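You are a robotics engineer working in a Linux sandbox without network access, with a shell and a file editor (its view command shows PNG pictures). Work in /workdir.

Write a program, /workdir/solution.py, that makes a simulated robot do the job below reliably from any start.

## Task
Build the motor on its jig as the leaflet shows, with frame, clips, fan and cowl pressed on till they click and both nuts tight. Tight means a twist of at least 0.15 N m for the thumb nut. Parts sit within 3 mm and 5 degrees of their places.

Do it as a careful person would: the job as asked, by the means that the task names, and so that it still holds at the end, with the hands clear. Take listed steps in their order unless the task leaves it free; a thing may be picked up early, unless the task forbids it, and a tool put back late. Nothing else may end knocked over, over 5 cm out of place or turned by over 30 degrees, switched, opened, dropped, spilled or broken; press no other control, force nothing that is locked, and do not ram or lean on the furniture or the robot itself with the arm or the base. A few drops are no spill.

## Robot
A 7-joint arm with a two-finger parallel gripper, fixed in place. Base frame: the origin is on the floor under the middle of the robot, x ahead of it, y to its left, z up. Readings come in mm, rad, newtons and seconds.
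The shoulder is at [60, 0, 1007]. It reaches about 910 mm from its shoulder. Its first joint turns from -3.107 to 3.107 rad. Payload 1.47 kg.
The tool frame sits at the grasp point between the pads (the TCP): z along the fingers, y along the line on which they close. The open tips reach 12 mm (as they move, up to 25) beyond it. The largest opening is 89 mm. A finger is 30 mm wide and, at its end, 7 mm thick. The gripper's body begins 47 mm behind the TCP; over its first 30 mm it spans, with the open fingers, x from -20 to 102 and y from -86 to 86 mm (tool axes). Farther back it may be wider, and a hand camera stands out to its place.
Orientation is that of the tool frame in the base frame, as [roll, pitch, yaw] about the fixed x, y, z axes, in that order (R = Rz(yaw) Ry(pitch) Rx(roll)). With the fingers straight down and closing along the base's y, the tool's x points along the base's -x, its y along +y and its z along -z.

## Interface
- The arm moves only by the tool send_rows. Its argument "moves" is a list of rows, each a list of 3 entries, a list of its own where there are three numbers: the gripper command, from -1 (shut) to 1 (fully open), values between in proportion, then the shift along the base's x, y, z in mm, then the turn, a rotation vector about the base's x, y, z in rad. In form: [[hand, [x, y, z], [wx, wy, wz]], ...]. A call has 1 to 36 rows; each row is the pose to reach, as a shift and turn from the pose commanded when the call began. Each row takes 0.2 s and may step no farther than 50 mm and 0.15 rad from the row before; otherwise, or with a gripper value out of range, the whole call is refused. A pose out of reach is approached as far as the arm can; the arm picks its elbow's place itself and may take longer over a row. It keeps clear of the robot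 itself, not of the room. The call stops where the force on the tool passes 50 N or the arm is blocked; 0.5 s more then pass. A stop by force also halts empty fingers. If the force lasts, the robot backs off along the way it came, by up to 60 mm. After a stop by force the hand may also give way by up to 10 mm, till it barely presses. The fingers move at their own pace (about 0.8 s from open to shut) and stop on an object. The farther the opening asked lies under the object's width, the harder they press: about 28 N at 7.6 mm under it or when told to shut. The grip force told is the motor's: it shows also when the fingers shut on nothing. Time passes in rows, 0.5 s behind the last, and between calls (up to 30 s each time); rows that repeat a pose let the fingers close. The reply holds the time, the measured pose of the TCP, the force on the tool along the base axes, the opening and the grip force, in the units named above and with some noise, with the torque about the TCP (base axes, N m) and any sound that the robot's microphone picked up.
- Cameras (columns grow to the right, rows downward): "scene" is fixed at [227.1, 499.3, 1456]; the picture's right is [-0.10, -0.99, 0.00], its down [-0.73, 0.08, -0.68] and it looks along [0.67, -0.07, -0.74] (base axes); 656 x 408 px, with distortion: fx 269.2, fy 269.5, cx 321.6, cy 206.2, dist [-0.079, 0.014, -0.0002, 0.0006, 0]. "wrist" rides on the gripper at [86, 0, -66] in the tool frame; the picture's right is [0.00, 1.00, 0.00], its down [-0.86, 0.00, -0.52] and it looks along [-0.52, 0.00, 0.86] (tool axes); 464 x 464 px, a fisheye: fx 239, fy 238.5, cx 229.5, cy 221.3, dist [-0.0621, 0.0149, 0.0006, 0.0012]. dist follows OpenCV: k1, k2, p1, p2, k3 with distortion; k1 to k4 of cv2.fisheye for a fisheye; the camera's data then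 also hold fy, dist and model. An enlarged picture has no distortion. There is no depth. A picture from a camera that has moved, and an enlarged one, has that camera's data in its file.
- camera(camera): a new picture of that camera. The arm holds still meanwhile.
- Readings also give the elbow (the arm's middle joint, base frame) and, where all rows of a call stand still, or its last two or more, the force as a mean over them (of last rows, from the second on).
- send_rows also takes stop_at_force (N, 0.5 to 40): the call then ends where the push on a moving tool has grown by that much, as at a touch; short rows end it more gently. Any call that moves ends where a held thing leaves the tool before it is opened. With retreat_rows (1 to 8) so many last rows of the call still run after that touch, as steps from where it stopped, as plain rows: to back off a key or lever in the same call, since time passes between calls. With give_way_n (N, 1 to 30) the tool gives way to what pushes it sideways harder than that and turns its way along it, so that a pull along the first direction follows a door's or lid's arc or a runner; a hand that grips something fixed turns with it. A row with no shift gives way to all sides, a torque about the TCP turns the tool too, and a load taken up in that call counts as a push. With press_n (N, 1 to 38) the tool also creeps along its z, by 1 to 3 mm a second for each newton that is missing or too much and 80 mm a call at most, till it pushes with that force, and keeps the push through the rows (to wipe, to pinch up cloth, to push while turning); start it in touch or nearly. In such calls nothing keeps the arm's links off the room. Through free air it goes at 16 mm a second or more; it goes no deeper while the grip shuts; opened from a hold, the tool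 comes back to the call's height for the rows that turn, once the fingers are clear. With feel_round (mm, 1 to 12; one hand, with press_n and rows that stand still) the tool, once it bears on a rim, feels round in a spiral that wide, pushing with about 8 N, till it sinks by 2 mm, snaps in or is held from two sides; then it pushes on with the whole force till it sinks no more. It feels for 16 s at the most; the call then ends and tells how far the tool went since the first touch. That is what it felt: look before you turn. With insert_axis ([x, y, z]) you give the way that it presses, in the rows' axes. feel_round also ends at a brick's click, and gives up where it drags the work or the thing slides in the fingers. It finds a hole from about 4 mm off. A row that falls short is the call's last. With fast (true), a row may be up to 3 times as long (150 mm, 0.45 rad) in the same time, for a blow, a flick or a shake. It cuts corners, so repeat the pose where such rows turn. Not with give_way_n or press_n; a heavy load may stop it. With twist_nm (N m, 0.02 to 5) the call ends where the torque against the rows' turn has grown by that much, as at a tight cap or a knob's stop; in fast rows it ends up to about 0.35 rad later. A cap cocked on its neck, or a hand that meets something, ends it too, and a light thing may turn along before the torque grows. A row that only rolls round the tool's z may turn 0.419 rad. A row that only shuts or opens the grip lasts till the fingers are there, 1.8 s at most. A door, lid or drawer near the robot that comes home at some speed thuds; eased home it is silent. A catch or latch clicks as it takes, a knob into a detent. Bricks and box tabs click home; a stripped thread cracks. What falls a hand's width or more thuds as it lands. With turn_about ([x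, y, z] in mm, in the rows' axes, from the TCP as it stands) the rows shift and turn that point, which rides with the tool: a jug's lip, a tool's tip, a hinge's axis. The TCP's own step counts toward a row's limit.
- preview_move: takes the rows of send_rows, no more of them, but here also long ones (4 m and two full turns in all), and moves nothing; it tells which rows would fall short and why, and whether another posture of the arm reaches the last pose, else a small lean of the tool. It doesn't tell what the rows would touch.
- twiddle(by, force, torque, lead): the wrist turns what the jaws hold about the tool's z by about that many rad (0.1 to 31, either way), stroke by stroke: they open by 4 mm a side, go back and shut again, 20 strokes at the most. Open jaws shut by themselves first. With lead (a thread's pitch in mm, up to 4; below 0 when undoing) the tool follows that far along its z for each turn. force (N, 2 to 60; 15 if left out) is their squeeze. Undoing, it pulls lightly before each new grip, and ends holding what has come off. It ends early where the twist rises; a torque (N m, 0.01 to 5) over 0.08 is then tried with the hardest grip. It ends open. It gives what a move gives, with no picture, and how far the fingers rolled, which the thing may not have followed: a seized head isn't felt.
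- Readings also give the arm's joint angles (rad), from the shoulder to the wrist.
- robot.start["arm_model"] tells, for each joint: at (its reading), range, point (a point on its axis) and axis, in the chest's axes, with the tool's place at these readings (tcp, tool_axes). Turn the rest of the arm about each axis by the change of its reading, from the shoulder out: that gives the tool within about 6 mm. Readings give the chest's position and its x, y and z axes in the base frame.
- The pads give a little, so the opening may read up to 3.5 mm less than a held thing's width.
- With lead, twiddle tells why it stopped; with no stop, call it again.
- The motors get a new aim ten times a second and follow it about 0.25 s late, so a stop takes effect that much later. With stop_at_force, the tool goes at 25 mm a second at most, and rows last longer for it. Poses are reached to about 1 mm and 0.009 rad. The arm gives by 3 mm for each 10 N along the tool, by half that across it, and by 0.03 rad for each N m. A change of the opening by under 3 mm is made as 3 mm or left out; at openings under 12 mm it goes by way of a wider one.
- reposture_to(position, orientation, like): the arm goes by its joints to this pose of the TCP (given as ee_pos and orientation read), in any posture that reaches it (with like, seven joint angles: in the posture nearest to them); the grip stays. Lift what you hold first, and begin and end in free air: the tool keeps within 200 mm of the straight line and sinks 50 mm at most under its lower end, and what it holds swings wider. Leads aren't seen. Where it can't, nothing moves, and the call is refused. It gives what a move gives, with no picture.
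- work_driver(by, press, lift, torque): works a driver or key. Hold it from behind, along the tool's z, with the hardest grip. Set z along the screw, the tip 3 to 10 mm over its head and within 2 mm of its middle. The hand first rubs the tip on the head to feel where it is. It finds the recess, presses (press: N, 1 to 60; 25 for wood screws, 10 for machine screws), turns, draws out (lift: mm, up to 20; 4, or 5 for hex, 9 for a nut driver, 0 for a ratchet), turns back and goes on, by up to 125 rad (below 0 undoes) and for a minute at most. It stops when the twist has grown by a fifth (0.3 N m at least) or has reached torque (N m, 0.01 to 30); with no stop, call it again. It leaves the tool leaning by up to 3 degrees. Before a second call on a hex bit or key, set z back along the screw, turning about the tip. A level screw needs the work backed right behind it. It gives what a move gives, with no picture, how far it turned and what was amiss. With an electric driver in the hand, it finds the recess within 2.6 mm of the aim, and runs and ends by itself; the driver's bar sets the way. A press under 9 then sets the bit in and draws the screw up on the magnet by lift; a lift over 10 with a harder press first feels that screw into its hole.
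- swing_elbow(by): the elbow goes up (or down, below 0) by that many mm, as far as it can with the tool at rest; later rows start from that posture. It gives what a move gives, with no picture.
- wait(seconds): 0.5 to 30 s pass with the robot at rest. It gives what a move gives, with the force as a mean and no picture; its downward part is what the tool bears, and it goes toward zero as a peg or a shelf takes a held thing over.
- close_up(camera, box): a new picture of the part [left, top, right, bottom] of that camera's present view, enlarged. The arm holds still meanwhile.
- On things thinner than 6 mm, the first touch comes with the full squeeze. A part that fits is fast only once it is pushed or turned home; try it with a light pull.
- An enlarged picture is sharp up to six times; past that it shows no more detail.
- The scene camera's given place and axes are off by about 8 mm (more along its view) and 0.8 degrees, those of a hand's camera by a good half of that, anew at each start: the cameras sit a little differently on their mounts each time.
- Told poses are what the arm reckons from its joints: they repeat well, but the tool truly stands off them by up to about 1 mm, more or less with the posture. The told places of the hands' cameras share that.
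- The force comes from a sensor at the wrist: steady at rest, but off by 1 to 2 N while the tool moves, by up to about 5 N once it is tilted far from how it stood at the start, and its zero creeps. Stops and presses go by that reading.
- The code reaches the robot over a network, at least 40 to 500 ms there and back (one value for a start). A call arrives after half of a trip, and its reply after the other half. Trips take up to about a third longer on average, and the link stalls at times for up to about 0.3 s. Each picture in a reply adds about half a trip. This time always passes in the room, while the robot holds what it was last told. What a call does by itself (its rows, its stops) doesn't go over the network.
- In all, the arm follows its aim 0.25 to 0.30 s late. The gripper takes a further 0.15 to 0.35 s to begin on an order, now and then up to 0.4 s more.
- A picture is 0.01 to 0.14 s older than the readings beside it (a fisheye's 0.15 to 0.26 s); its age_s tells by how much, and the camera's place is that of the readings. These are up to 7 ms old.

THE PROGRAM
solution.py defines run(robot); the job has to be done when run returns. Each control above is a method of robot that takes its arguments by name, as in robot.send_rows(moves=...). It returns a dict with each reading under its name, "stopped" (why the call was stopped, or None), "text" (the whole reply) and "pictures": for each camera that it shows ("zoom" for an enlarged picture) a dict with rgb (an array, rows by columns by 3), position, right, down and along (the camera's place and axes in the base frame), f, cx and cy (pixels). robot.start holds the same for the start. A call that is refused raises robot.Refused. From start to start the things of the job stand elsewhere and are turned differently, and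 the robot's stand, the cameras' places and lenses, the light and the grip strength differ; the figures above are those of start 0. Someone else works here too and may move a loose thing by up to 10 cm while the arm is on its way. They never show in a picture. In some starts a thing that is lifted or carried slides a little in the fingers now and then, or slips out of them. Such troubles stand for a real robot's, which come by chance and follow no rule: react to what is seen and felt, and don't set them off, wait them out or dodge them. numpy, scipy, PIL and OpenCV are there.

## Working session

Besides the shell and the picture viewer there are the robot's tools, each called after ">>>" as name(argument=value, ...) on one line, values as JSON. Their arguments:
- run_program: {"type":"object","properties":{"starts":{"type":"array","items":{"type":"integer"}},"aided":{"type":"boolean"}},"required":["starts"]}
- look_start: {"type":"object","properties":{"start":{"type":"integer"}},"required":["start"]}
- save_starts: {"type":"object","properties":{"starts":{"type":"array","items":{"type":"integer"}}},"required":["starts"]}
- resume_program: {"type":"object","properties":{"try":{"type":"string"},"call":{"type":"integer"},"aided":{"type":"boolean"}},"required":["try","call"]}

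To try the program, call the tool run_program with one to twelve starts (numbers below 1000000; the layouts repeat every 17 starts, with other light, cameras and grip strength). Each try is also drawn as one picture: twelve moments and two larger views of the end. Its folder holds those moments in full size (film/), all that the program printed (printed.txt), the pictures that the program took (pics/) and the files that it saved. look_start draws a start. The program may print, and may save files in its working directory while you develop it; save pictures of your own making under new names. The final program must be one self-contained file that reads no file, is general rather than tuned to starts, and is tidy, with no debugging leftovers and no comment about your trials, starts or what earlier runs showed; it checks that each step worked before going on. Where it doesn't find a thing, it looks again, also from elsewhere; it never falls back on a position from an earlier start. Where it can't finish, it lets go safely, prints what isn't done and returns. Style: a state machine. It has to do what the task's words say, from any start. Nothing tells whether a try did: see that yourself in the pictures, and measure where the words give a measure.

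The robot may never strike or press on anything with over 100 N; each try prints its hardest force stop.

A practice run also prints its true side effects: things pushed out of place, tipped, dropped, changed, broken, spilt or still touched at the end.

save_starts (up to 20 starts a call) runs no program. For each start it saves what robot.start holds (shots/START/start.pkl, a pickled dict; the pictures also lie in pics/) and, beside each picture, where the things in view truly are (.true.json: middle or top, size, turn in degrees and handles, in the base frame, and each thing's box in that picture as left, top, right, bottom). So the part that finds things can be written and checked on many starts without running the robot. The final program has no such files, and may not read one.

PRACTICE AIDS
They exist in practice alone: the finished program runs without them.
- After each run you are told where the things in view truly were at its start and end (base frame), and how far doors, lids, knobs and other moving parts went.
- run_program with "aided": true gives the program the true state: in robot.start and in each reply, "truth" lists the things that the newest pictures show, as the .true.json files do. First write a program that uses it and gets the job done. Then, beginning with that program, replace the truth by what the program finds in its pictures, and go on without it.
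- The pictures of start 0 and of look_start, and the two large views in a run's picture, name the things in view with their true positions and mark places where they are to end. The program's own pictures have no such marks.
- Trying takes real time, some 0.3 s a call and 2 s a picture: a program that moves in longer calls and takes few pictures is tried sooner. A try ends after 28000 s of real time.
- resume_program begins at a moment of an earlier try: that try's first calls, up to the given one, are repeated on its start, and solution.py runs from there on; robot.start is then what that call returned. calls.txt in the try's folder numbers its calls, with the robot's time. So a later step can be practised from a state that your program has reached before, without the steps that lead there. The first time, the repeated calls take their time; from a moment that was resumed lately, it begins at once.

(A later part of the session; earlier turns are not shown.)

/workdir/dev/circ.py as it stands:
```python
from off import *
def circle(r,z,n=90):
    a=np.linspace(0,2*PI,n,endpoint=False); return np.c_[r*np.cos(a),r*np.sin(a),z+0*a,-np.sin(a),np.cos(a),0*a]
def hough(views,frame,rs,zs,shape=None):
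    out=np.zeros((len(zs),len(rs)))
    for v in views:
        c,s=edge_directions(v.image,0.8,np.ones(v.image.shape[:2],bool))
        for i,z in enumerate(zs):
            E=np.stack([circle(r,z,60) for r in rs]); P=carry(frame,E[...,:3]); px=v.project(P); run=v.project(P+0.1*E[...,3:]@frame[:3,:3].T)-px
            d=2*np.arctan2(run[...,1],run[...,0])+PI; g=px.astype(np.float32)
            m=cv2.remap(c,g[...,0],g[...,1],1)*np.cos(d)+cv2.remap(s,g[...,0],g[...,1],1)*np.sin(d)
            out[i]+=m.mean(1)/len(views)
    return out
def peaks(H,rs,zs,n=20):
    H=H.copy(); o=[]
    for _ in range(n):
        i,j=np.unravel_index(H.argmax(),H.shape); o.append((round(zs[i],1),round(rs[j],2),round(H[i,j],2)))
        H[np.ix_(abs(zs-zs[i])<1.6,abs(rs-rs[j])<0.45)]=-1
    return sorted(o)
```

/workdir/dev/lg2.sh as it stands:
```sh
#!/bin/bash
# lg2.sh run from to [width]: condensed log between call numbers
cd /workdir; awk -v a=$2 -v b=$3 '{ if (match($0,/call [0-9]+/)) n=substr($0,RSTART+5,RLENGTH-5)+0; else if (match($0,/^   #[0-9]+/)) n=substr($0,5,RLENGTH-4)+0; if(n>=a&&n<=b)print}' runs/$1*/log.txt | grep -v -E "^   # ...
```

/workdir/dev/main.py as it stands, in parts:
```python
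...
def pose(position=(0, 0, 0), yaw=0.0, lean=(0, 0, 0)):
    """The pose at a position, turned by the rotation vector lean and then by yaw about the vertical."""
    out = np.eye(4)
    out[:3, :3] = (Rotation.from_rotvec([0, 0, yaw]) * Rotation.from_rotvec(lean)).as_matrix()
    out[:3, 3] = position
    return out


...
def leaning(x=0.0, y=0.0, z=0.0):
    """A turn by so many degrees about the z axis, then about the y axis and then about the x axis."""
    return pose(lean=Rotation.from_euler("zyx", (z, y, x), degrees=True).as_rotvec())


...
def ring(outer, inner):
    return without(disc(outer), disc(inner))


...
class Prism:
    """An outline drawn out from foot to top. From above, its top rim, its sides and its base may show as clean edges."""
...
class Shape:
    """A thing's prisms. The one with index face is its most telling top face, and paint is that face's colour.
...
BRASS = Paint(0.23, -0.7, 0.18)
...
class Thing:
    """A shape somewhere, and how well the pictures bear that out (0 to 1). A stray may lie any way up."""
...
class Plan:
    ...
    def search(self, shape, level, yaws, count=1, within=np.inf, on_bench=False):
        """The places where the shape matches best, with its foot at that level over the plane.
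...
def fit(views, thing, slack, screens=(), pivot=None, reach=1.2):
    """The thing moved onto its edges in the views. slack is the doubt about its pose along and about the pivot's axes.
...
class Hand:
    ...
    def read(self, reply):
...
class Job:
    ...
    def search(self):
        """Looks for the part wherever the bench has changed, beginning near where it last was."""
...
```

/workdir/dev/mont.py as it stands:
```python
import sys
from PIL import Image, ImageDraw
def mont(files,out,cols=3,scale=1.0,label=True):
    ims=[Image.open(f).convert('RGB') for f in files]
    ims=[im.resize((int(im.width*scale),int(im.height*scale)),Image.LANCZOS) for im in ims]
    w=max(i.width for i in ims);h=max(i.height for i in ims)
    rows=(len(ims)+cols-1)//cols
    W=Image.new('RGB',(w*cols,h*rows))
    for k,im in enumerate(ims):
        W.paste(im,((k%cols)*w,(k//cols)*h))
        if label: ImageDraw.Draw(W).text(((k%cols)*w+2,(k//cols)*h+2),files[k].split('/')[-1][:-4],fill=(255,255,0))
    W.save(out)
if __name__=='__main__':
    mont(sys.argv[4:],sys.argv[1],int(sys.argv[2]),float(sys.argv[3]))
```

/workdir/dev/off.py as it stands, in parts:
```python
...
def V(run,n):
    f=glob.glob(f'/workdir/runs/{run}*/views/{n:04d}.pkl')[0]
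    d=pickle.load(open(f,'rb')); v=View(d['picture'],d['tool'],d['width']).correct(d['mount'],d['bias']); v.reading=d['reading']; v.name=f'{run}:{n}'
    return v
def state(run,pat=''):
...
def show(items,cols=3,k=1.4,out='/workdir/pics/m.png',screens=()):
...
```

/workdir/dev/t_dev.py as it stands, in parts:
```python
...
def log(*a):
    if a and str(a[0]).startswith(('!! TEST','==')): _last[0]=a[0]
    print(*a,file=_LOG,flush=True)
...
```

>>> run_program(starts=[16,17,18,19,20,22,23,24])

```text
start 16: the program ran to its end; ended at 1785 s after 638 calls; force stops 0; side effects: none; picture: runs/027_start16/film.png
truly, at the start (base frame, mm): drive end shield middle [344.0, 318.0, 752.0], turned -35.0 degrees; small ball bearing middle [765.0, 197.0, 762.0], turned -45.0 degrees; small ball bearing middle [804.0, 158.0, 762.0], turned -45.0 degrees; curved magnet middle [250.0, 376.0, 767.0], turned -64.0 degrees; curved magnet middle [399.0, 418.0, 767.0], turned 139.0 degrees; small armature middle [400.0, 520.0, 821.0], turned -45.0 degrees; brush plate middle [861.0, 101.0, 764.0], turned -45.0 degrees; small carbon brush middle [597.0, 51.0, 747.0], turned -48.0 degrees; spacer sleeve middle [702.0, 100.0, 750.0], turned -80.0 degrees; small carbon brush middle [575.0, 73.0, 747.0], turned -14.0 degrees; spacer sleeve middle [663.0, -87.0, 750.0], turned -60.0 degrees; fan end shield middle [479.0, 358.0, 748.0], turned -38.0 degrees; motor frame middle [592.0, 404.0, 795.0], turned -25.0 degrees; brush clip middle [481.0, 99.0, 748.0], turned -50.0 degrees; thumb nut middle [703.0, -9.0, 747.0], turned -50.0 degrees; brush clip middle [585.0, 17.0, 748.0], turned -26.0 degrees
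truly, at the end (base frame, mm): drive end shield middle [595.0, 254.0, 786.0], turned -45.0 degrees; brush plate middle [595.0, 254.0, 850.0], turned -46.0 degrees; spacer sleeve middle [565.0, 285.0, 860.0], turned -141.0 degrees; fan end shield middle [595.0, 254.0, 878.0], turned 135.0 degrees; motor frame middle [595.0, 254.0, 839.0], turned -46.0 degrees; thumb nut middle [564.0, 285.0, 889.0], turned -149.0 degrees; thumb nut middle [625.0, 224.0, 889.0], turned -85.0 degrees; cooling fan middle [595.0, 254.0, 891.0], turned -42.0 degrees; fan cowl middle [595.0, 254.0, 894.0], turned -91.0 degrees; leaflet middle [819.0, 433.0, 873.0], turned -50.0 degrees
test drop step 4 magnet call 141 row 0/40
  step 4 done after 1 setbacks
test drop step 9 clip call 259 row 8/28
  step 9 done after 1 setbacks
test drop step 10 clip call 301 row 10/25
  s10 approach #347: clip is not where it was
  step 10 done after 5 setbacks
test drop step 15 thumb nut call 476 row 3/32
  step 15 done after 1 setbacks
test drop step 16 thumb nut call 541 row 0/33
  step 16 done after 2 setbacks
The motor is built.
built 19 real 1427

start 17: the program ran to its end; ended at 1908 s after 746 calls; force stops 0; side effects: none; picture: runs/027_start17/film.png
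truly, at the start (base frame, mm): drive end shield middle [334.0, 317.0, 752.0], turned -24.0 degrees; small ball bearing middle [765.0, 197.0, 762.0], turned -45.0 degrees; small ball bearing middle [804.0, 159.0, 762.0], turned -43.0 degrees; curved magnet middle [297.0, 513.0, 767.0], turned -61.0 degrees; curved magnet middle [380.0, 438.0, 767.0], turned 177.0 degrees; small armature middle [400.0, 520.0, 821.0], turned -45.0 degrees; brush plate middle [861.0, 101.0, 764.0], turned -45.0 degrees; small carbon brush middle [577.0, 80.0, 747.0], turned -69.0 degrees; spacer sleeve middle [763.0, -39.0, 750.0], turned -66.0 degrees; small carbon brush middle [595.0, 8.0, 747.0], turned -24.0 degrees; spacer sleeve middle [747.0, -102.0, 750.0], turned -66.0 degrees; fan end shield middle [433.0, 361.0, 748.0], turned -45.0 degrees; motor frame middle [506.0, 427.0, 795.0], turned -19.0 degrees; brush clip middle [508.0, 115.0, 748.0], turned -36.0 degrees; thumb nut middle [695.0, -2.0, 747.0], turned -30.0 degrees; brush clip middle [644.0, 37.0, 748.0], turned -32.0 degrees
truly, at the end (base frame, mm): drive end shield middle [594.0, 255.0, 786.0], turned -45.0 degrees; brush plate middle [594.0, 255.0, 850.0], turned -45.0 degrees; fan end shield middle [594.0, 255.0, 878.0], turned -44.0 degrees; motor frame middle [594.0, 255.0, 839.0], turned -45.0 degrees; thumb nut middle [625.0, 225.0, 889.0], turned -99.0 degrees; thumb nut middle [564.0, 285.0, 889.0], turned -153.0 degrees; cooling fan middle [594.0, 255.0, 891.0], turned -54.0 degrees; fan cowl middle [594.0, 255.0, 894.0], turned -57.0 degrees; leaflet middle [817.0, 447.0, 873.0], turned -50.0 degrees
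  step 4 done after 1 setbacks
test drop step 6 brush plate call 188 row 3/34
  s6 pick #200: fingers met something on their way to th
  step 6 done after 3 setbacks
test drop step 11 sleeve call 340 row 5/38
  step 11 done after 1 setbacks
  s12 approach #374: sleeve is not where it was
test drop step 12 sleeve call 387 row 0/44
  step 12 done after 2 setbacks
test drop step 16 thumb nut call 494 row 3/43
  s16 pick #522: fingers did not close on the thumb nut
  s16 pick #535: fingers did not close on the thumb nut
  s16 pick #548: fingers did not close on the thumb nut
  s16 pick #561: fingers did not close on the thumb nut
  s16 pick #575: fingers did not close on the thumb nut
  s16 pick #588: fingers did not close on the thumb nut
  s16 pick #602: fingers did not close on the thumb nut
  step 16 done after 11 setbacks
test drop step 18 cowl call 711 row 14/33
  step 18 done after 1 setbacks
The motor is built.
built 19 real 1522

start 18: the program ran to its end; ended at 1580 s after 636 calls; force stops 0; side effects: none; picture: runs/027_start18/film.png
truly, at the start (base frame, mm): drive end shield middle [404.0, 265.0, 752.0], turned -58.0 degrees; small ball bearing middle [765.0, 197.0, 762.0], turned -45.0 degrees; small ball bearing middle [804.0, 158.0, 762.0], turned -45.0 degrees; curved magnet middle [314.0, 364.0, 767.0], turned -17.0 degrees; curved magnet middle [266.0, 403.0, 767.0], turned 165.0 degrees; small armature middle [400.0, 520.0, 821.0], turned -45.0 degrees; brush plate middle [861.0, 101.0, 764.0], turned -45.0 degrees; small carbon brush middle [575.0, 20.0, 747.0], turned -67.0 degrees; spacer sleeve middle [630.0, -58.0, 750.0], turned -42.0 degrees; small carbon brush middle [542.0, 54.0, 747.0], turned -39.0 degrees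; spacer sleeve middle [743.0, -76.0, 750.0], turned -48.0 degrees; fan end shield middle [408.0, 385.0, 748.0], turned -46.0 degrees; motor frame middle [495.0, 436.0, 795.0], turned -59.0 degrees; brush clip middle [593.0, 100.0, 748.0], turned -10.0 degrees; thumb nut middle [697.0, -2.0, 747.0], turned -42.0 degrees; brush clip middle [630.0, 115.0, 748.0], turned -24.0 degrees
truly, at the end (base frame, mm): drive end shield middle [595.0, 254.0, 786.0], turned 134.0 degrees; brush plate middle [596.0, 254.0, 850.0], turned -46.0 degrees; spacer sleeve middle [565.0, 285.0, 860.0], turned -90.0 degrees; spacer sleeve middle [625.0, 223.0, 860.0], turned -99.0 degrees; fan end shield middle [595.0, 254.0, 878.0], turned 134.0 degrees; motor frame middle [595.0, 254.0, 839.0], turned -46.0 degrees; brush clip middle [581.0, 240.0, 859.0], turned 133.0 degrees; thumb nut middle [565.0, 285.0, 889.0], turned -109.0 degrees; thumb nut middle [625.0, 223.0, 889.0], turned -79.0 degrees; cooling fan middle [595.0, 254.0, 891.0], turned -73.0 degrees; fan cowl middle [595.0, 254.0, 894.0], turned -79.0 degrees; leaflet middle [751.0, 428.0, 873.0], turned -39.0 degrees
test drop step 0 drive end shield call 49 row 10/36
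  s0 bring #75: drive end shield was lost or held up on 
  step 0 done after 3 setbacks
test drop step 4 magnet call 177 row 0/48
  step 4 done after 1 setbacks
test drop step 6 brush plate call 235 row 0/34
  s6 choose #244: fingers cannot get at the brush plate
  s6 choose #251: fingers cannot get at the brush plate
  step 6 done after 3 setbacks
test drop step 7 brush call 285 row 8/28
  step 7 done after 1 setbacks
  step 8 done after 1 setbacks
  s10 approach #367: clip is not where it was
  step 10 done after 1 setbacks
test drop step 15 thumb nut call 486 row 14/31
  step 15 done after 1 setbacks
  step 16 done after 1 setbacks
The motor is built.
built 19 real 1413

start 19: the program ran to its end; ended at 1549 s after 593 calls; force stops 0; side effects: none; picture: runs/027_start19/film.png
truly, at the start (base frame, mm): drive end shield middle [341.0, 290.0, 752.0], turned -25.0 degrees; small ball bearing middle [765.0, 197.0, 762.0], turned -45.0 degrees; small ball bearing middle [804.0, 158.0, 762.0], turned -45.0 degrees; curved magnet middle [272.0, 496.0, 767.0], turned -17.0 degrees; curved magnet middle [321.0, 425.0, 767.0], turned 131.0 degrees; small armature middle [400.0, 520.0, 821.0], turned -45.0 degrees; brush plate middle [861.0, 101.0, 764.0], turned -45.0 degrees; small carbon brush middle [696.0, 106.0, 747.0], turned -69.0 degrees; spacer sleeve middle [652.0, 132.0, 750.0], turned -15.0 degrees; small carbon brush middle [604.0, 13.0, 747.0], turned -55.0 degrees; spacer sleeve middle [666.0, -86.0, 750.0], turned -35.0 degrees; fan end shield middle [459.0, 370.0, 748.0], turned -43.0 degrees; motor frame middle [599.0, 382.0, 795.0], turned -29.0 degrees; brush clip middle [629.0, 80.0, 748.0], turned -54.0 degrees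; thumb nut middle [690.0, 23.0, 747.0], turned -58.0 degrees; brush clip middle [588.0, 95.0, 748.0], turned -49.0 degrees
truly, at the end (base frame, mm): drive end shield middle [595.0, 255.0, 786.0], turned -45.0 degrees; brush plate middle [595.0, 255.0, 850.0], turned -45.0 degrees; spacer sleeve middle [565.0, 285.0, 860.0], turned -146.0 degrees; fan end shield middle [595.0, 254.0, 878.0], turned -45.0 degrees; motor frame middle [595.0, 255.0, 839.0], turned -45.0 degrees; thumb nut middle [625.0, 224.0, 889.0], turned -127.0 degrees; thumb nut middle [564.0, 285.0, 889.0], turned -120.0 degrees; cooling fan middle [595.0, 255.0, 891.0], turned -11.0 degrees; fan cowl middle [595.0, 254.0, 894.0], turned -162.0 degrees; leaflet middle [817.0, 470.0, 873.0], turned -42.0 degrees
test drop step 6 brush plate call 176 row 1/35
  step 6 done after 1 setbacks
  s10 approach #271: clip is not where it was
  step 10 done after 1 setbacks
test drop step 11 sleeve call 309 row 0/23
  step 11 done after 1 setbacks
  step 12 done after 1 setbacks
test drop step 14 fan end shield call 397 row 0/25
  step 14 done after 1 setbacks
test drop step 17 fan call 506 row 3/25
  step 17 done after 1 setbacks
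test drop step 18 cowl call 543 row 5/33
  s18 bring #558: cowl was lost or held up on the way
  step 18 done after 2 setbacks
The motor is built.
built 19 real 1329

start 20: the program ran to its end; ended at 1636 s after 648 calls; force stops 0; side effects: none; picture: runs/027_start20/film.png
truly, at the start (base frame, mm): drive end shield middle [426.0, 229.0, 752.0], turned -41.0 degrees; small ball bearing middle [765.0, 197.0, 762.0], turned -45.0 degrees; small ball bearing middle [804.0, 158.0, 762.0], turned -45.0 degrees; curved magnet middle [326.0, 266.0, 767.0], turned -68.0 degrees; curved magnet middle [359.0, 420.0, 767.0], turned 161.0 degrees; small armature middle [400.0, 520.0, 821.0], turned -45.0 degrees; brush plate middle [861.0, 101.0, 764.0], turned -45.0 degrees; small carbon brush middle [534.0, 86.0, 747.0], turned -41.0 degrees; spacer sleeve middle [696.0, 100.0, 750.0], turned -44.0 degrees; small carbon brush middle [643.0, 14.0, 747.0], turned -69.0 degrees; spacer sleeve middle [668.0, -13.0, 750.0], turned -73.0 degrees; fan end shield middle [488.0, 404.0, 748.0], turned -44.0 degrees; motor frame middle [605.0, 408.0, 795.0], turned -38.0 degrees; brush clip middle [541.0, 174.0, 748.0], turned -55.0 degrees; thumb nut middle [700.0, 26.0, 747.0], turned -47.0 degrees; brush clip middle [612.0, 103.0, 748.0], turned -71.0 degrees
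truly, at the end (base frame, mm): drive end shield middle [595.0, 254.0, 786.0], turned -46.0 degrees; brush plate middle [596.0, 255.0, 850.0], turned -46.0 degrees; spacer sleeve middle [625.0, 224.0, 860.0], turned -134.0 degrees; fan end shield middle [595.0, 254.0, 878.0], turned -46.0 degrees; motor frame middle [595.0, 254.0, 839.0], turned -46.0 degrees; brush clip middle [581.0, 240.0, 859.0], turned -46.0 degrees; thumb nut middle [625.0, 223.0, 889.0], turned -118.0 degrees; thumb nut middle [565.0, 285.0, 889.0], turned -149.0 degrees; cooling fan middle [595.0, 254.0, 891.0], turned -63.0 degrees; fan cowl middle [595.0, 254.0, 894.0], turned -97.0 degrees; leaflet middle [706.0, 552.0, 873.0], turned -52.0 degrees
test drop step 4 magnet call 138 row 5/39
  step 4 done after 1 setbacks
test drop step 8 brush call 234 row 11/29
  step 8 done after 2 setbacks
test drop step 10 clip call 320 row 0/25
  step 10 done after 2 setbacks
test drop step 15 thumb nut call 437 row 9/33
  step 15 done after 1 setbacks
  s16 pick #492: fingers did not close on the thumb nut
  s16 pick #506: fingers did not close on the thumb nut
  step 16 done after 4 setbacks
test drop step 17 fan call 587 row 8/27
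  step 17 done after 1 setbacks
The motor is built.
built 19 real 1454

start 22: the program ran to its end; ended at 3719 s after 1793 calls; force stops 0; side effects: mo nut1 on the floor; picture: runs/027_start22/film.png
truly, at the start (base frame, mm): drive end shield middle [337.0, 320.0, 752.0], turned -36.0 degrees; small ball bearing middle [765.0, 197.0, 762.0], turned -45.0 degrees; small ball bearing middle [804.0, 158.0, 762.0], turned -45.0 degrees; curved magnet middle [253.0, 429.0, 767.0], turned -28.0 degrees; curved magnet middle [396.0, 421.0, 767.0], turned 131.0 degrees; small armature middle [400.0, 520.0, 821.0], turned -45.0 degrees; brush plate middle [861.0, 101.0, 764.0], turned -45.0 degrees; small carbon brush middle [653.0, 110.0, 747.0], turned -28.0 degrees; spacer sleeve middle [695.0, 115.0, 750.0], turned -43.0 degrees; small carbon brush middle [569.0, 54.0, 747.0], turned -13.0 degrees; spacer sleeve middle [829.0, -35.0, 750.0], turned -81.0 degrees; fan end shield middle [460.0, 348.0, 748.0], turned -39.0 degrees; motor frame middle [526.0, 434.0, 795.0], turned -59.0 degrees; brush clip middle [634.0, 144.0, 748.0], turned -54.0 degrees; thumb nut middle [693.0, 1.0, 747.0], turned -57.0 degrees; brush clip middle [679.0, 179.0, 748.0], turned -69.0 degrees
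truly, at the end (base frame, mm): drive end shield middle [594.0, 254.0, 786.0], turned -46.0 degrees; small armature middle [594.0, 255.0, 827.0], turned -151.0 degrees; brush plate middle [595.0, 255.0, 850.0], turned -46.0 degrees; spacer sleeve middle [565.0, 285.0, 860.0], turned 59.0 degrees; fan end shield middle [595.0, 255.0, 878.0], turned -46.0 degrees; motor frame middle [594.0, 254.0, 839.0], turned 134.0 degrees; brush clip middle [580.0, 241.0, 859.0], turned -46.0 degrees; thumb nut middle [624.0, 224.0, 889.0], turned -127.0 degrees; brush clip middle [609.0, 269.0, 859.0], turned -46.0 degrees; cooling fan middle [558.0, 123.0, 747.0], turned -78.0 degrees; fan cowl middle [751.0, 52.0, 752.0], turned -75.0 degrees
test drop step 2 frame call 92 row 6/36
  step 2 done after 1 setbacks
test drop step 3 magnet call 131 row 4/35
  s3 insert #152: magnet does not go in
  step 3 done after 2 setbacks
test drop step 8 brush call 259 row 0/26
  s8 approach #287: brush is not where it was
  step 8 done after 4 setbacks
  step 10 done after 1 setbacks
test drop step 11 sleeve call 403 row 12/26
  step 11 done after 1 setbacks
  step 12 done after 1 setbacks
  s16 bring #548: thumb nut was lost or held up on the way
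  s16 choose #622: humb nut is to be had
  s16 choose #699: humb nut is to be had
  s16 choose #776: humb nut is to be had
  s16 choose #857: humb nut is to be had
  s16 choose #934: humb nut is to be had
  s16 choose #1015: humb nut is to be had
  s16 choose #1094: humb nut is to be had
  s16 choose #1171: humb nut is to be had
  s16 choose #1248: humb nut is to be had
  s16 choose #1323: humb nut is to be had
  s16 choose #1404: humb nut is to be had
  s16 choose #1481: humb nut is to be had
  s16 choose #1558: humb nut is to be had
  s16 choose #1635: humb nut is to be had
  s16 choose #1710: humb nut is to be had
  s16 choose #1791: humb nut is to be had
Not done: thumb nut, fan, cowl ().
built 16 real 2358

start 23: the program ran to its end; ended at 879 s after 399 calls; force stops 1, the hardest at 50 N; side effects: none; picture: runs/027_start23/film.png
truly, at the start (base frame, mm): drive end shield middle [361.0, 283.0, 752.0], turned -51.0 degrees; small ball bearing middle [765.0, 197.0, 762.0], turned -45.0 degrees; small ball bearing middle [804.0, 158.0, 762.0], turned -45.0 degrees; curved magnet middle [263.0, 474.0, 767.0], turned -46.0 degrees; curved magnet middle [280.0, 360.0, 767.0], turned 147.0 degrees; small armature middle [400.0, 520.0, 821.0], turned -45.0 degrees; brush plate middle [861.0, 101.0, 764.0], turned -45.0 degrees; small carbon brush middle [499.0, 112.0, 747.0], turned -43.0 degrees; spacer sleeve middle [620.0, -35.0, 750.0], turned -56.0 degrees; small carbon brush middle [509.0, 80.0, 747.0], turned -41.0 degrees; spacer sleeve middle [687.0, -86.0, 750.0], turned -38.0 degrees; fan end shield middle [447.0, 365.0, 748.0], turned -75.0 degrees; motor frame middle [586.0, 412.0, 795.0], turned -30.0 degrees; brush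 clip middle [690.0, 150.0, 748.0], turned -24.0 degrees; thumb nut middle [705.0, -10.0, 747.0], turned -27.0 degrees; brush clip middle [569.0, 66.0, 748.0], turned -65.0 degrees
truly, at the end (base frame, mm): drive end shield middle [595.0, 255.0, 786.0], turned 135.0 degrees; small ball bearing middle [804.0, 158.0, 762.0], turned -45.0 degrees; curved magnet middle [608.0, 267.0, 815.0], turned -47.0 degrees; curved magnet middle [269.0, 359.0, 747.0], turned 50.0 degrees; small armature middle [400.0, 520.0, 821.0], turned -45.0 degrees; brush plate middle [861.0, 101.0, 764.0], turned -45.0 degrees; small carbon brush middle [499.0, 112.0, 747.0], turned -43.0 degrees; spacer sleeve middle [620.0, -35.0, 750.0], turned -56.0 degrees; small carbon brush middle [509.0, 80.0, 747.0], turned -41.0 degrees; spacer sleeve middle [687.0, -86.0, 750.0], turned -38.0 degrees; fan end shield middle [447.0, 365.0, 748.0], turned -75.0 degrees; motor frame middle [595.0, 255.0, 839.0], turned -45.0 degrees; brush clip middle [690.0, 150.0, 748.0], turned -24.0 degrees; thumb nut middle [705.0, -10.0, 747.0], turned -27.0 degrees; brush clip middle [569.0, 66.0, 748.0], turned -65.0 degrees; thumb nut middle [817.0, -28.0, 747.0], turned -21.0 degrees
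  s3 pick #121: magnet did not come up with the fingers
test drop step 3 magnet call 136 row 7/45
  step 3 done after 2 setbacks
  s4 pick #177: fingers did not close on the magnet
  s4 set_down #191: magnet was lost or held up on the way
  s4 pick #205: fingers did not close on the magnet
  s4 set_down #218: magnet was lost or held up on the way
  s4 pick #233: fingers did not close on the magnet
  s4 pick #246: fingers did not close on the magnet
  s4 pick #260: fingers did not close on the magnet
  s4 pick #274: magnet did not come up with the fingers
  s4 pick #289: fingers did not close on the magnet
  s4 approach #298: magnet is not where it was
  s4 pick #312: fingers did not close on the magnet
  s4 pick #325: fingers did not close on the magnet
  s4 pick #340: magnet did not come up with the fingers
  s4 pick #354: fingers did not close on the magnet
  s4 pick #369: magnet did not come up with the fingers
  s4 pick #383: fingers did not close on the magnet
  s4 pick #397: fingers did not close on the magnet
Not done: magnet, armature, brush plate, brush, brush, clip, clip, sleeve, sleeve, bearing, fan end shield, thumb nut, thumb nut, fan, cowl ().
built 4 real 662

start 24: the program ran to its end; ended at 2136 s after 846 calls; force stops 0; side effects: none; picture: runs/027_start24/film.png
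truly, at the start (base frame, mm): drive end shield middle [391.0, 266.0, 752.0], turned -33.0 degrees; small ball bearing middle [765.0, 197.0, 762.0], turned -45.0 degrees; small ball bearing middle [804.0, 158.0, 762.0], turned -45.0 degrees; curved magnet middle [257.0, 388.0, 767.0], turned -16.0 degrees; curved magnet middle [352.0, 459.0, 767.0], turned 134.0 degrees; small armature middle [400.0, 520.0, 821.0], turned -45.0 degrees; brush plate middle [861.0, 101.0, 764.0], turned -45.0 degrees; small carbon brush middle [502.0, 149.0, 747.0], turned -84.0 degrees; spacer sleeve middle [650.0, -18.0, 750.0], turned -62.0 degrees; small carbon brush middle [571.0, 46.0, 747.0], turned -47.0 degrees; spacer sleeve middle [666.0, -88.0, 750.0], turned -40.0 degrees; fan end shield middle [419.0, 380.0, 748.0], turned -32.0 degrees; motor frame middle [507.0, 448.0, 795.0], turned -29.0 degrees; brush clip middle [612.0, 105.0, 748.0], turned -7.0 degrees; thumb nut middle [707.0, 21.0, 747.0], turned -52.0 degrees; brush clip middle [658.0, 34.0, 748.0], turned -26.0 degrees
truly, at the end (base frame, mm): drive end shield middle [594.0, 255.0, 786.0], turned -46.0 degrees; brush plate middle [595.0, 255.0, 850.0], turned 134.0 degrees; spacer sleeve middle [565.0, 285.0, 860.0], turned -72.0 degrees; fan end shield middle [595.0, 255.0, 878.0], turned -47.0 degrees; motor frame middle [594.0, 255.0, 839.0], turned -46.0 degrees; thumb nut middle [624.0, 224.0, 889.0], turned -122.0 degrees; thumb nut middle [565.0, 286.0, 889.0], turned -46.0 degrees; cooling fan middle [595.0, 255.0, 891.0], turned -75.0 degrees; fan cowl middle [595.0, 255.0, 894.0], turned -106.0 degrees; leaflet middle [779.0, 478.0, 873.0], turned -50.0 degrees
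  step 4 done after 1 setbacks
test drop step 5 armature call 166 row 3/33
  s5 approach #177: armature is not where it was
  step 5 done after 3 setbacks
test drop step 6 brush plate call 224 row 16/34
  s6 approach #252: brush plate is not where it was
  step 6 done after 3 setbacks
test drop step 9 clip call 325 row 4/27
  step 9 done after 1 setbacks
  s10 check #414: clip does not go home
  s10 check #479: clip does not show in its seat
  step 10 done after 5 setbacks
test drop step 13 bearing call 571 row 6/32
  s13 set_down #586: bearing was lost or held up on the way
  s13 pick #603: bearing did not come up with the fingers
  step 13 done after 3 setbacks
test drop step 16 thumb nut call 698 row 11/40
  s16 pick #717: fingers did not close on the thumb nut
  step 16 done after 4 setbacks
The motor is built.
built 19 real 1648
```

```bash
cd /workdir; dev/lg2.sh 027_start23 112 122 260 | grep -v "^== "; grep -E "^   #(11[89]|12[0-2]) " runs/027_start23/log.txt | cut -c1-330; dev/lg2.sh 027_start23 160 262 150 | grep -E "identify|fit|grasp|!!"; grep -E "^   #(17[5-7]|18[7-9]|19[01]|20[3-5]) " runs/027_start23/log.txt | cut -c1-90
```

```text
 fit 0113_1_frame s0.75 n317 J[0.47 0.85 9.92] yaw0.2 up[-0.07 -0.02]
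 fit 0113_3_frame s0.75 n317 J[0.47 0.85 9.92] yaw0.2 up[-0.07 -0.02]
 grasp at [278.68 359.83 804.14] wrist 89 tilt 0 room 35 cost 14 span 13.2
 fit 0116_4_magnet s0.87 n167 J[-299.98 -130.63 -34.05] yaw-167.8 up[0. 0.18]
 #119 8 {'stop': 6} t237 p[-296.2 -148.2 30.5] F[0. 0.4 0. ] w25.3
 #121 2 t239 p[-295.7 -148.1 45.2] F[0.2 0.6 0.1] w0.0 stopped in row 2: the held thing left the tool
!! SETBACK pick the magnet did not come up with the fingers
   #118 5  t234 p[-296.7 -148.    59.2] F[-0.1  0.1  0.2] w25.3
   #119 8 {'stop': 6} t237 p[-296.2 -148.2   30.5] F[0.  0.4 0. ] w25.3
   #120 2  t238 p[-296.2 -148.2   30.6] F[-0.2  0.7  0.1] w13.1
   #121 2  t239 p[-295.7 -148.1   45.2] F[0.2 0.6 0.1] w0.0 stopped in row 2: the held thing left the tool; the commanded pose is now the measured one
   #122 2  t240 p[-295.8 -148.1   45.4] F[0.4 0.5 0.2] w0.0
 fit 0168_4_magnet s0.78 n127 J[ 0.74 1.47 13.56] yaw-2.0 up[-0.2 -0.12]
 fit 0168_6_magnet s0.78 n127 J[ 0.69 1.48 13.5 ] yaw-2.1 up[-0.16 -0.11]
 grasp at [375.13 364.89 767.56] wrist -26 tilt 10 room 20 cost 61 span 40.1 TURN to 0 slant 80 drop 0.0
 fit 0172_7_magnet s0.77 n181 J[-245.77 -113.64 -43.57] yaw158.0 up[21.42 53.14]
!! SETBACK pick the fingers did not close on the magnet
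 identify at [-237.39 -91.17 -33.81] 5s [0.62, 0.62, 0.61, 0.61, 0.55, 0.54, 0.53, 0.49] tilt 90 bottom 0.2
 fit 0184_9_magnet s0.55 n229 J[-225.48 -66.65 -43.45] yaw-27.3 up[-26.25 -50.93]
 grasp at [361.3 357.47 769.08] wrist -31 tilt 20 room 21 cost 63 span 40.1 TURN to 0 slant 70 drop 0.0
 fit 0186_0_magnet s0.80 n182 J[-249.34 -113.85 -43.71] yaw152.8 up[26.22 50.94]
!! SETBACK set_down the magnet was lost or held up on the way
 identify at [-260.47 -86.01 -33.81] 4s [0.86, 0.85, 0.83, 0.79, 0.75, 0.66, 0.65, 0.64] tilt 90 bottom -0.3
 fit 0199_2_magnet s0.58 n168 J[-275.38 -110.94 -44.27] yaw148.3 up[30.09 48.76]
 grasp at [359.69 381.88 767.82] wrist -39 tilt 10 room 24 cost 58 span 40.1 TURN to 0 slant 80 drop 0.0
 fit 0201_3_magnet s0.74 n183 J[-274.53 -109.47 -43.61] yaw148.2 up[30.2 48.68]
!! SETBACK pick the fingers did not close on the magnet
 identify at [-266.03 -85.87 -33.81] 10s [0.66, 0.66, 0.64, 0.58, 0.55, 0.54, 0.49, 0.49] tilt 90 bottom 0.0
 fit 0212_5_magnet s0.49 n229 J[-254.22 -61.67 -44.21] yaw-27.5 up[-26.47 -50.82]
 grasp at [342.61 381.5 768.67] wrist -36 tilt 20 room 16 cost 64 span 40.1 TURN to 0 slant 70 drop 0.0
 fit 0214_6_magnet s0.63 n181 J[-278.78 -109.34 -44.01] yaw152.5 up[26.5 50.8]
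!! SETBACK set_down the magnet was lost or held up on the way
 identify at [-248.8 -108.29 -33.81] 8s [0.7, 0.7, 0.69, 0.69, 0.67, 0.67, 0.65, 0.63] tilt 90 bottom -0.9
 fit 0226_8_magnet s0.59 n229 J[-275.78 -120.15 -44.84] yaw111.2 up[53.41 20.74]
 grasp at [351.5 349.51 767.8 ] wrist -74 tilt 10 room 27 cost 59 span 40.1 TURN to 0 slant 80 drop 0.0
 fit 0228_9_magnet s0.75 n181 J[-274.17 -119.41 -43.65] yaw111.2 up[53.42 20.7 ]
!! SETBACK pick the fingers did not close on the magnet
 identify at [-253.04 -106.17 -33.81] 7s [0.82, 0.7, 0.69, 0.69, 0.68, 0.6, 0.57, 0.57] tilt 90 bottom -0.2
 fit 0240_1_magnet s0.53 n229 J[-280.32 -116.78 -44.32] yaw108.3 up[54.4 17.98]
 grasp at [324.4 365.52 767.53] wrist 99 tilt 10 room 46 cost 62 span 40.1 TURN to 0 slant 80 drop 0.0
 fit 0242_2_magnet s0.69 n191 J[-230.36 -99.52 -43.8 ] yaw-71.9 up[-54.47 -17.75]
!! SETBACK pick the fingers did not close on the magnet
 identify at [-248.8 -104.04 -33.81] 5s [0.72, 0.71, 0.66, 0.66, 0.65, 0.65, 0.65, 0.64] tilt 90 bottom -1.0
 fit 0253_4_magnet s0.49 n229 J[-276.67 -112.93 -45.16] yaw104.3 up[55.52 14.17]
 grasp at [339.92 358.45 768.91] wrist -83 tilt 20 room 18 cost 62 span 40.1 TURN to 0 slant 70 drop 0.0
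 fit 0255_5_magnet s0.88 n172 J[-275.73 -112.48 -43.69] yaw104.3 up[55.51 14.19]
!! SETBACK pick the fingers did not close on the magnet
   #175 5  t353 p[-229.3  -71.6   20.1] F[0.1 0.4 0. ] w51.5
   #176 8 {'stop': 6} t356 p[-230.4  -76.    -4.7] F[0.  0.4 0.2] w51.5
   #177 2  t357 p[-229.4  -70.3    4.9] F[-0.5  0.9  6.7] w0.0 stopped in row 2: the held 
   #187 5  t382 p[-230.5  -81.    26.6] F[-0.1  0.7  0.2] w51.8
   #188 9 {'stop': 6} t384 p[-236.   -90.4   -4.7] F[-0.1  0.6 -0.1] w51.8
   #189 2  t386 p[-235.8  -88.9   -0.3] F[-0.9 -1.2  8. ] w36.8
   #190 2  t388 p[-236.6  -88.6   15.9] F[-2.  -1.9 10.6] w17.9
   #191 27  t390 p[-255.6 -111.4   24. ] F[0.3 0.9 0.1] w0.0 stopped in row 5: the held th
   #203 5  t416 p[-251.7  -71.5   20.6] F[-0.2  1.   0.3] w52.5
   #204 8 {'stop': 6} t419 p[-253.4  -73.8   -5.3] F[-0.4  0.8  0.2] w52.5
   #205 2  t420 p[-252.8  -68.7    5. ] F[ 0.5  0.8 16.3] w0.0
```

```bash
cd /workdir; f=$(ls runs/027_start23/ov/{011[5-9],017[0-5],018[0-7],019[0-9],020[0-3]}* 2>/dev/null| head -12); python3 dev/mont.py pics/m.png 6 0.42 $f
```

```text
(no output)
```

View /workdir/pics/m.png

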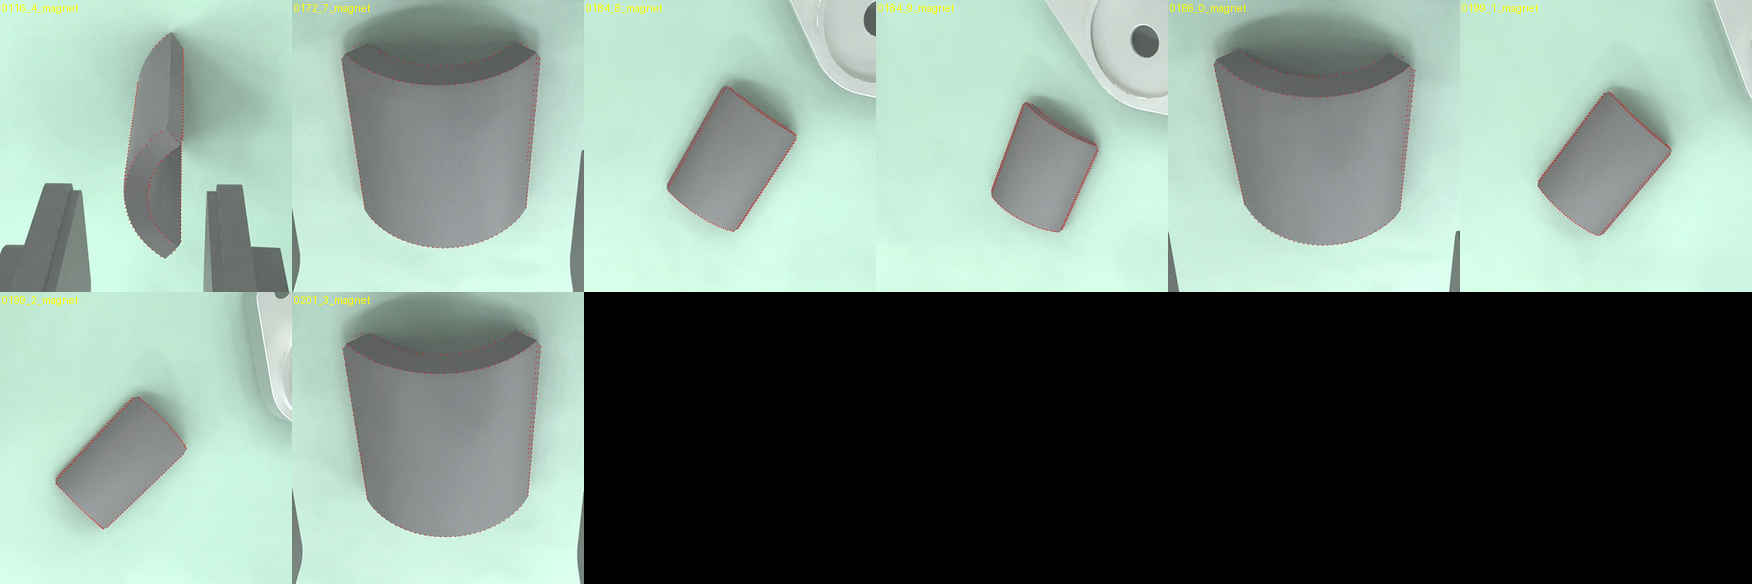

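```bash
cd /workdir; dev/lg2.sh 027_start17 496 650 130 | grep -E "identify|grasp|!!" | head -30; grep -B1 "did not close" runs/027_start{17,20,24}/log.txt | grep "#" | cut -d- -f2- | cut -c1-80;  grep -E "^   #(52[01]|53[34]) " runs/027_start17/log.txt | cut -c1-90; dev/lg2.sh 027_start22 535 560 150| grep -v "^== "; f=$(ls runs/027_start17/ov/{051[0-9],052[0-9],053[0-3]}* runs/027_start20/ov/04[89]* runs/027_start24/ov/07{0,1}* 2>/dev/null| awk 'NR%2==1'| head -12); python3 dev/mont.py pics/m.png 6 0.42 $f
```

```text
 identify at [285.65 27.13 -33.87] 2s [0.76, 0.66, 0.63, 0.62, 0.59, 0.55, 0.55, 0.55] tilt 179 bottom -0.4
 grasp at [805.75 67.36 770.04] wrist 9 tilt 30 room -1 cost 172 span 22.8 TURN to 180 slant 30 drop 0.0
 grasp at [645.02 60.88 769.7 ] wrist 58 tilt 25 room 14 cost 69 span 14.6 TURN to 90 slant 65 drop 0.0
!! SETBACK pick the fingers did not close on the thumb nut
 identify at [ 181.96 -121.47 -33.87] 3s [0.69, 0.64, 0.61, 0.58, 0.55, 0.55, 0.52, 0.52] tilt 178 bottom -0.3
 grasp at [651.35 25.35 769.8 ] wrist -44 tilt 27 room 16 cost 87 span 14.6 TURN to 90 slant 65 drop 0.0
!! SETBACK pick the fingers did not close on the thumb nut
 identify at [ 177.72 -121.48 -33.87] 3s [0.63, 0.62, 0.62, 0.62, 0.61, 0.58, 0.57, 0.53] tilt 178 bottom -0.6
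 grasp at [618.67 56.87 770.27] wrist 134 tilt 25 room 20 cost 90 span 14.6 TURN to 90 slant 65 drop 0.0
!! SETBACK pick the fingers did not close on the thumb nut
 identify at [ 181.96 -117.23 -33.87] 3s [0.66, 0.65, 0.63, 0.6, 0.59, 0.59, 0.57, 0.57] tilt 178 bottom -0.2
 grasp at [626.76 24.45 770.19] wrist -130 tilt 25 room 47 cost 89 span 14.6 TURN to 90 slant 65 drop 0.0
!! SETBACK pick the fingers did not close on the thumb nut
 identify at [ 183.01 -111.92 -33.87] 3s [0.67, 0.65, 0.64, 0.6, 0.6, 0.58, 0.53, 0.53] tilt 177 bottom -0.8
 grasp at [630.29 61.76 770.52] wrist 125 tilt 25 room 14 cost 90 span 14.6 TURN to 90 slant 65 drop 0.0
!! SETBACK pick the fingers did not close on the thumb nut
 identify at [ 187.25 -109.8 -33.87] 3s [0.65, 0.63, 0.58, 0.56, 0.52, 0.52, 0.51, 0.5] tilt 178 bottom -0.3
 grasp at [663.51 57.51 770.3 ] wrist 39 tilt 25 room 8 cost 87 span 14.6 TURN to 90 slant 65 drop 0.0
!! SETBACK pick the fingers did not close on the thumb nut
 identify at [ 188.32 -112.98 -33.87] 2s [0.66, 0.64, 0.6, 0.58, 0.56, 0.55, 0.54, 0.53] tilt 179 bottom -0.3
 grasp at [665.77 32.16 770.13] wrist -29 tilt 25 room 13 cost 88 span 14.6 TURN to 90 slant 65 drop 0.0
!! SETBACK pick the fingers did not close on the thumb nut
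 identify at [ 186.2 -115.1 -33.87] 3s [0.65, 0.61, 0.6, 0.58, 0.58, 0.56, 0.55, 0.54] tilt 178 bottom -0.3
 grasp at [638.86 50.32 769.1 ] wrist 115 tilt 18 room 18 cost 95 span 22.8 TURN to 90 slant 70 drop 2.6
 grasp at [649.39 44.71 769.28] wrist 88 tilt 20 room 11 cost 40 span 22.8 TURN to 0 slant 70 drop 0.0
 grasp at [650.18 28.13 767.02] wrist 3 tilt 0 room 37 cost 2 span 23.0
   #522 2  t1269 p[173.5 -97.8  -0.9] F[1.8 1.7 5.2] w0.0
   #535 2  t1299 p[ 204.2 -120.8   -1.1] F[0.5 0.3 0.7] w0.0 stopped in row 2: t
   #548 2  t1331 p[ 156.5 -119.8   -0.9] F[0.8 0.  3.9] w0.0
   #561 2  t1365 p[ 186.3 -138.6   -1.5] F[ 0.5 -0.4  4.4] w0.0
   #575 2  t1402 p[ 160.1 -109.1   -1.5] F[0.2 0.2 4.3] w0.0
   #588 2  t1433 p[189.5 -86.8  -1. ] F[2.5 0.4 4.3] w0.0
   #602 2  t1463 p[ 210.  -105.5   -0.6] F[ 2.2 -0.1  4. ] w0.0
   #492 2  t1150 p[166.8 -70.4  -2.5] F[-0.4 -0.3  0.7] w0.0 stopped in row 2: t
   #506 2  t1181 p[144.5 -88.1  -2.7] F[-1.3 -0.7  3. ] w0.0
   #717 2  t1704 p[185.   -4.1  -0.8] F[1.2 0.  3.6] w0.0
   #520 5  t1265 p[172.1 -91.   14.1] F[0.7 0.4 0. ] w26.9
   #521 7 {'stop': 6} t1267 p[173.6 -99.9  -4.2] F[ 1.  -0.3  0.1] w26.9
   #533 5  t1296 p[ 211.5 -120.8   13.6] F[ 0.8  0.  -0.1] w25.8
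   #534 6 {'stop': 6} t1297 p[ 203.6 -121.1   -3.5] F[0.8 0.1 0.1] w25.8
 #538 twiddle {'by': 16, 'forc': 20, 'torq': 0.22, 'lead': 0.9} t1424 p[ 43.6 -0.3 141.1] F[-0.4 0.5 -0.2] w34.8 fingers rolled: 5.986 strokes: 5 stop
 fit 0540_3_thumbnut s1.00 n93 J[ 43.28 -0.6 108.65] yaw-1.4 up[-0.03 -0.01]
 grasp at [776.65 -72. 767.6 ] wrist 6 tilt 2 room 31 cost 9 span 23.0
 fit 0543_4_thumbnut s1.00 n93 J[ 360.22 -100.62 -33.65] yaw-135.0 up[-0. 0.01]
 #545 8 {'stop': 6} t1436 p[ 359.2 -100.9 -6.8] F[-0.5 0.4 0.1] w34.8
 #548 36 t1447 p[ 92.5 -40.1 133.5] F[-0.7 0.4 -0.3] w0.0 heard: thud stopped in row 24: the held thing left the tool
!! SETBACK bring the thumb nut was lost or held up on the way
 slip [0. 0. 0.] [-0. -0. -0.]
 #549 2 t1448 p[ 92.5 -40.1 133.5] F[-0.6 0.4 -0.2] w0.0 heard: thud, thud, thud
 identify at [265.27 100.07 -33.69] 2s [0.47, 0.47, 0.4, 0.27, 0.24, 0.23, 0.23, 0.19] tilt 72 bottom -5.5
 fit 0560_6_thumbnut s0.28 n198 J[265.57 106.31 -30.93] yaw179.9 up[-0.1 54.5]
```

View /workdir/pics/m.png

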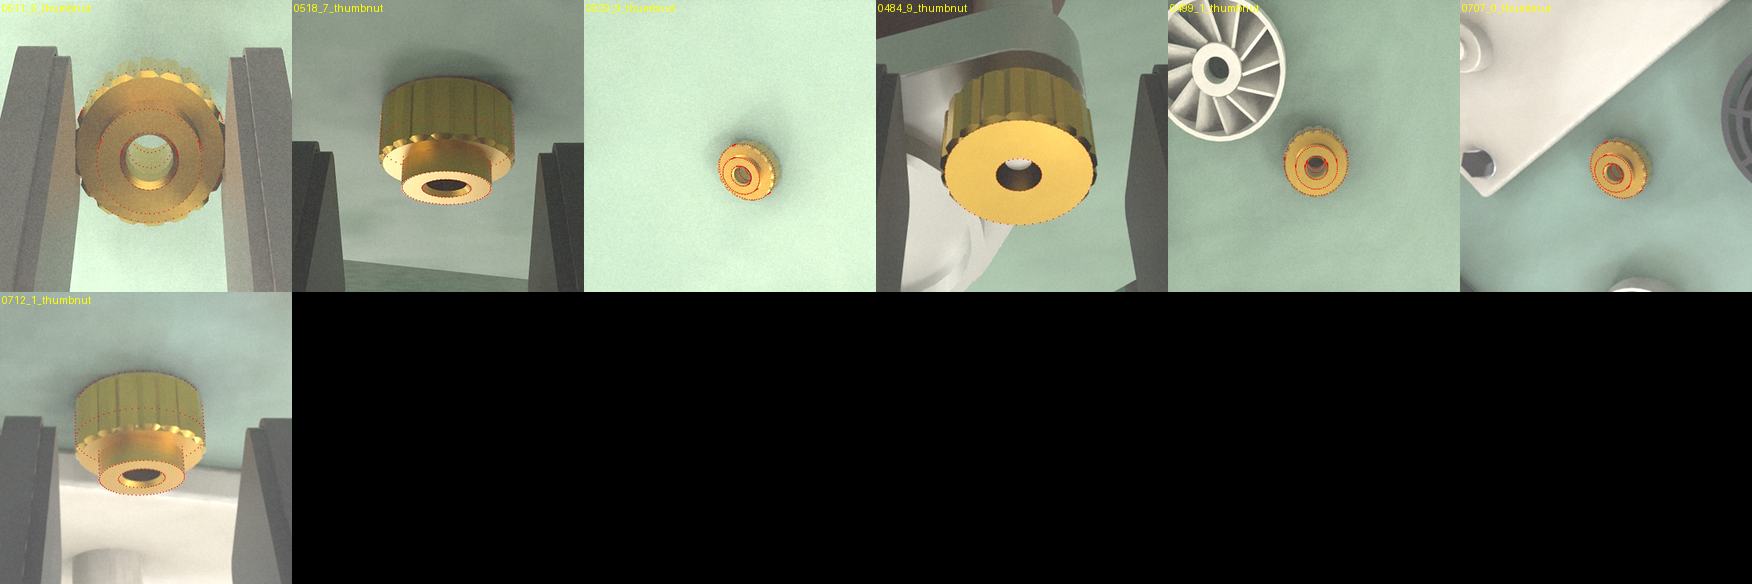

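```bash
cd /workdir/dev; cat dims.py | head -30; grep -E "fit (0518|0519|0520|0532)" ../runs/027_start17/log.txt; grep -E "fit 071[2-4]" ../runs/027_start24/log.txt; cat > x16.py <<'EOF'
from off import *
import main
out=[]
for run,n,J in (('027_start17',518,None),('027_start24',712,None),('027_start17',484,0)):
    job=state(run)
    import re
    L=open(f'/workdir/runs/{run}/log.txt').read()
    if J==0: run='027_start20'; job=state(run); L=open(f'/workdir/runs/{run}/log.txt').read()
    m=re.search(rf'fit {n:04d}_\d_thumbnut s\S+ n\d+ J\[(.*?)\]',L); p=np.array([float(x) for x in m[1].split()])
    v=V(run,n); res=[]
    for h in (3,3.5,4,4.5,5,5.5,6,7):
        S=Shape('n',[Prism(ring(10.75,3.33),14,15),Prism(ring(11.4,3.33),h+.5,14,rim=False),Prism(ring(7.3,4.0),0,h,rim=False)],BRASS)
        t=Thing(S,job.jig.pose@pose(p)@(leaning(180,0) if J is None else pose()),stray=True)
        t=fit([v],t,(1,1,.3,.01,.01,1e-5)); res.append((t.score,h,t))
    print([(h,round(s,2)) for s,h,t in res]); out.append((v,[[r for r in res if r[1]==4.5][0][2]]))
show(out,3,1.3)
EOF
python3 x16.py
```

```text
from circ import *
def refine(groups,key,zkey=None,screens=(),pix=(5,3,2.5),prior=(3,3,0.3,0.003,0.003,0.1)):
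    """groups: list of (views,thing[,prior]). key(edge row)->name of normal offset; zkey -> name of height offset"""
    shape=groups[0][1].shape; par={}; ch=[np.zeros(6) for g in groups]
    base=[]
    for gi,g in enumerate(groups):
        for v in g[0]:
            e=v.edges_of(g[1],screens)
            n=np.zeros((len(e),3)); lev=e[:,5]==0
            n[lev,0]=e[lev,4]; n[lev,1]=-e[lev,3]
            for i in np.flatnonzero(~lev):
                p=min(shape.prisms,key=lambda p:abs(p.outline(e[i,:1],e[i,1:2])[0])+(9 if not p.foot<=e[i,2]<=p.top else 0)); n[i,:2]=normals(p.outline,e[i:i+1,:2])[0]
            ks=[key(r,m) for r,m in zip(e,n)]; zs=[zkey(r) if zkey and r[5]==0 else None for r in e]
            for k in ks+zs:
                if k: par.setdefault(k,0.0)
            base.append((gi,v,e,n,ks,zs))
    names=list(par); x=np.zeros(len(names)+6*len(groups))
    idx=lambda ks:np.array([names.index(k) if k else -1 for k in ks])
    base=[(gi,v,e,n,idx(ks),idx(zs)) for gi,v,e,n,ks,zs in base]
    def geo(x,b):
        gi,v,e,n,ki,zi=b; p=np.r_[x[:len(names)],0]; c=x[len(names)+6*gi:][:6]*np.array(groups[gi][2] if len(groups[gi])>2 else prior)
        E=e.copy(); E[:,:3]+=n*p[ki][:,None]; E[:,2]+=p[zi]
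        return groups[gi][1].pose@pose(c[:3],lean=c[3:]),E
    for px in pix:
        tr=[b[1].trace(*geo(x,b),px) for b in base]
        def f(x): return np.concatenate([b[1].misfit(*geo(x,b),t) for b,t in zip(base,tr)]+[x[:len(names)]*0.5,x[len(names):]*1.5])
        x=least_squares(f,x,loss='soft_l1',f_scale=0.5).x
    print({k:round(float(v),2) for k,v in zip(names,x)},'rms',np.median(abs(f(x))).round(2))
    return [(b[1],[carry(geo(x,b)[0],geo(x,b)[1][:,:3])]) for b in base],[geo(x,b)[0] for b in base]
   fit 0518_7_thumbnut s0.86 n210 J[ 181.2  -119.43  -18.76] yaw95.2 up[ 0.34 -0.68]
   fit 0712_1_thumbnut s0.75 n210 J[177.77  14.78 -18.67] yaw42.4 up[-0.38  0.5 ]
[(3, 0.91), (3.5, 0.83), (4, 0.9), (4.5, 0.91), (5, 0.86), (5.5, 0.86), (6, 0.87), (7, 0.86)]
[(3, 0.85), (3.5, 0.85), (4, 0.86), (4.5, 0.85), (5, 0.78), (5.5, 0.75), (6, 0.78), (7, 0.75)]
[(3, 0.84), (3.5, 0.84), (4, 0.95), (4.5, 0.98), (5, 0.84), (5.5, 0.82), (6, 0.8), (7, 0.78)]
```

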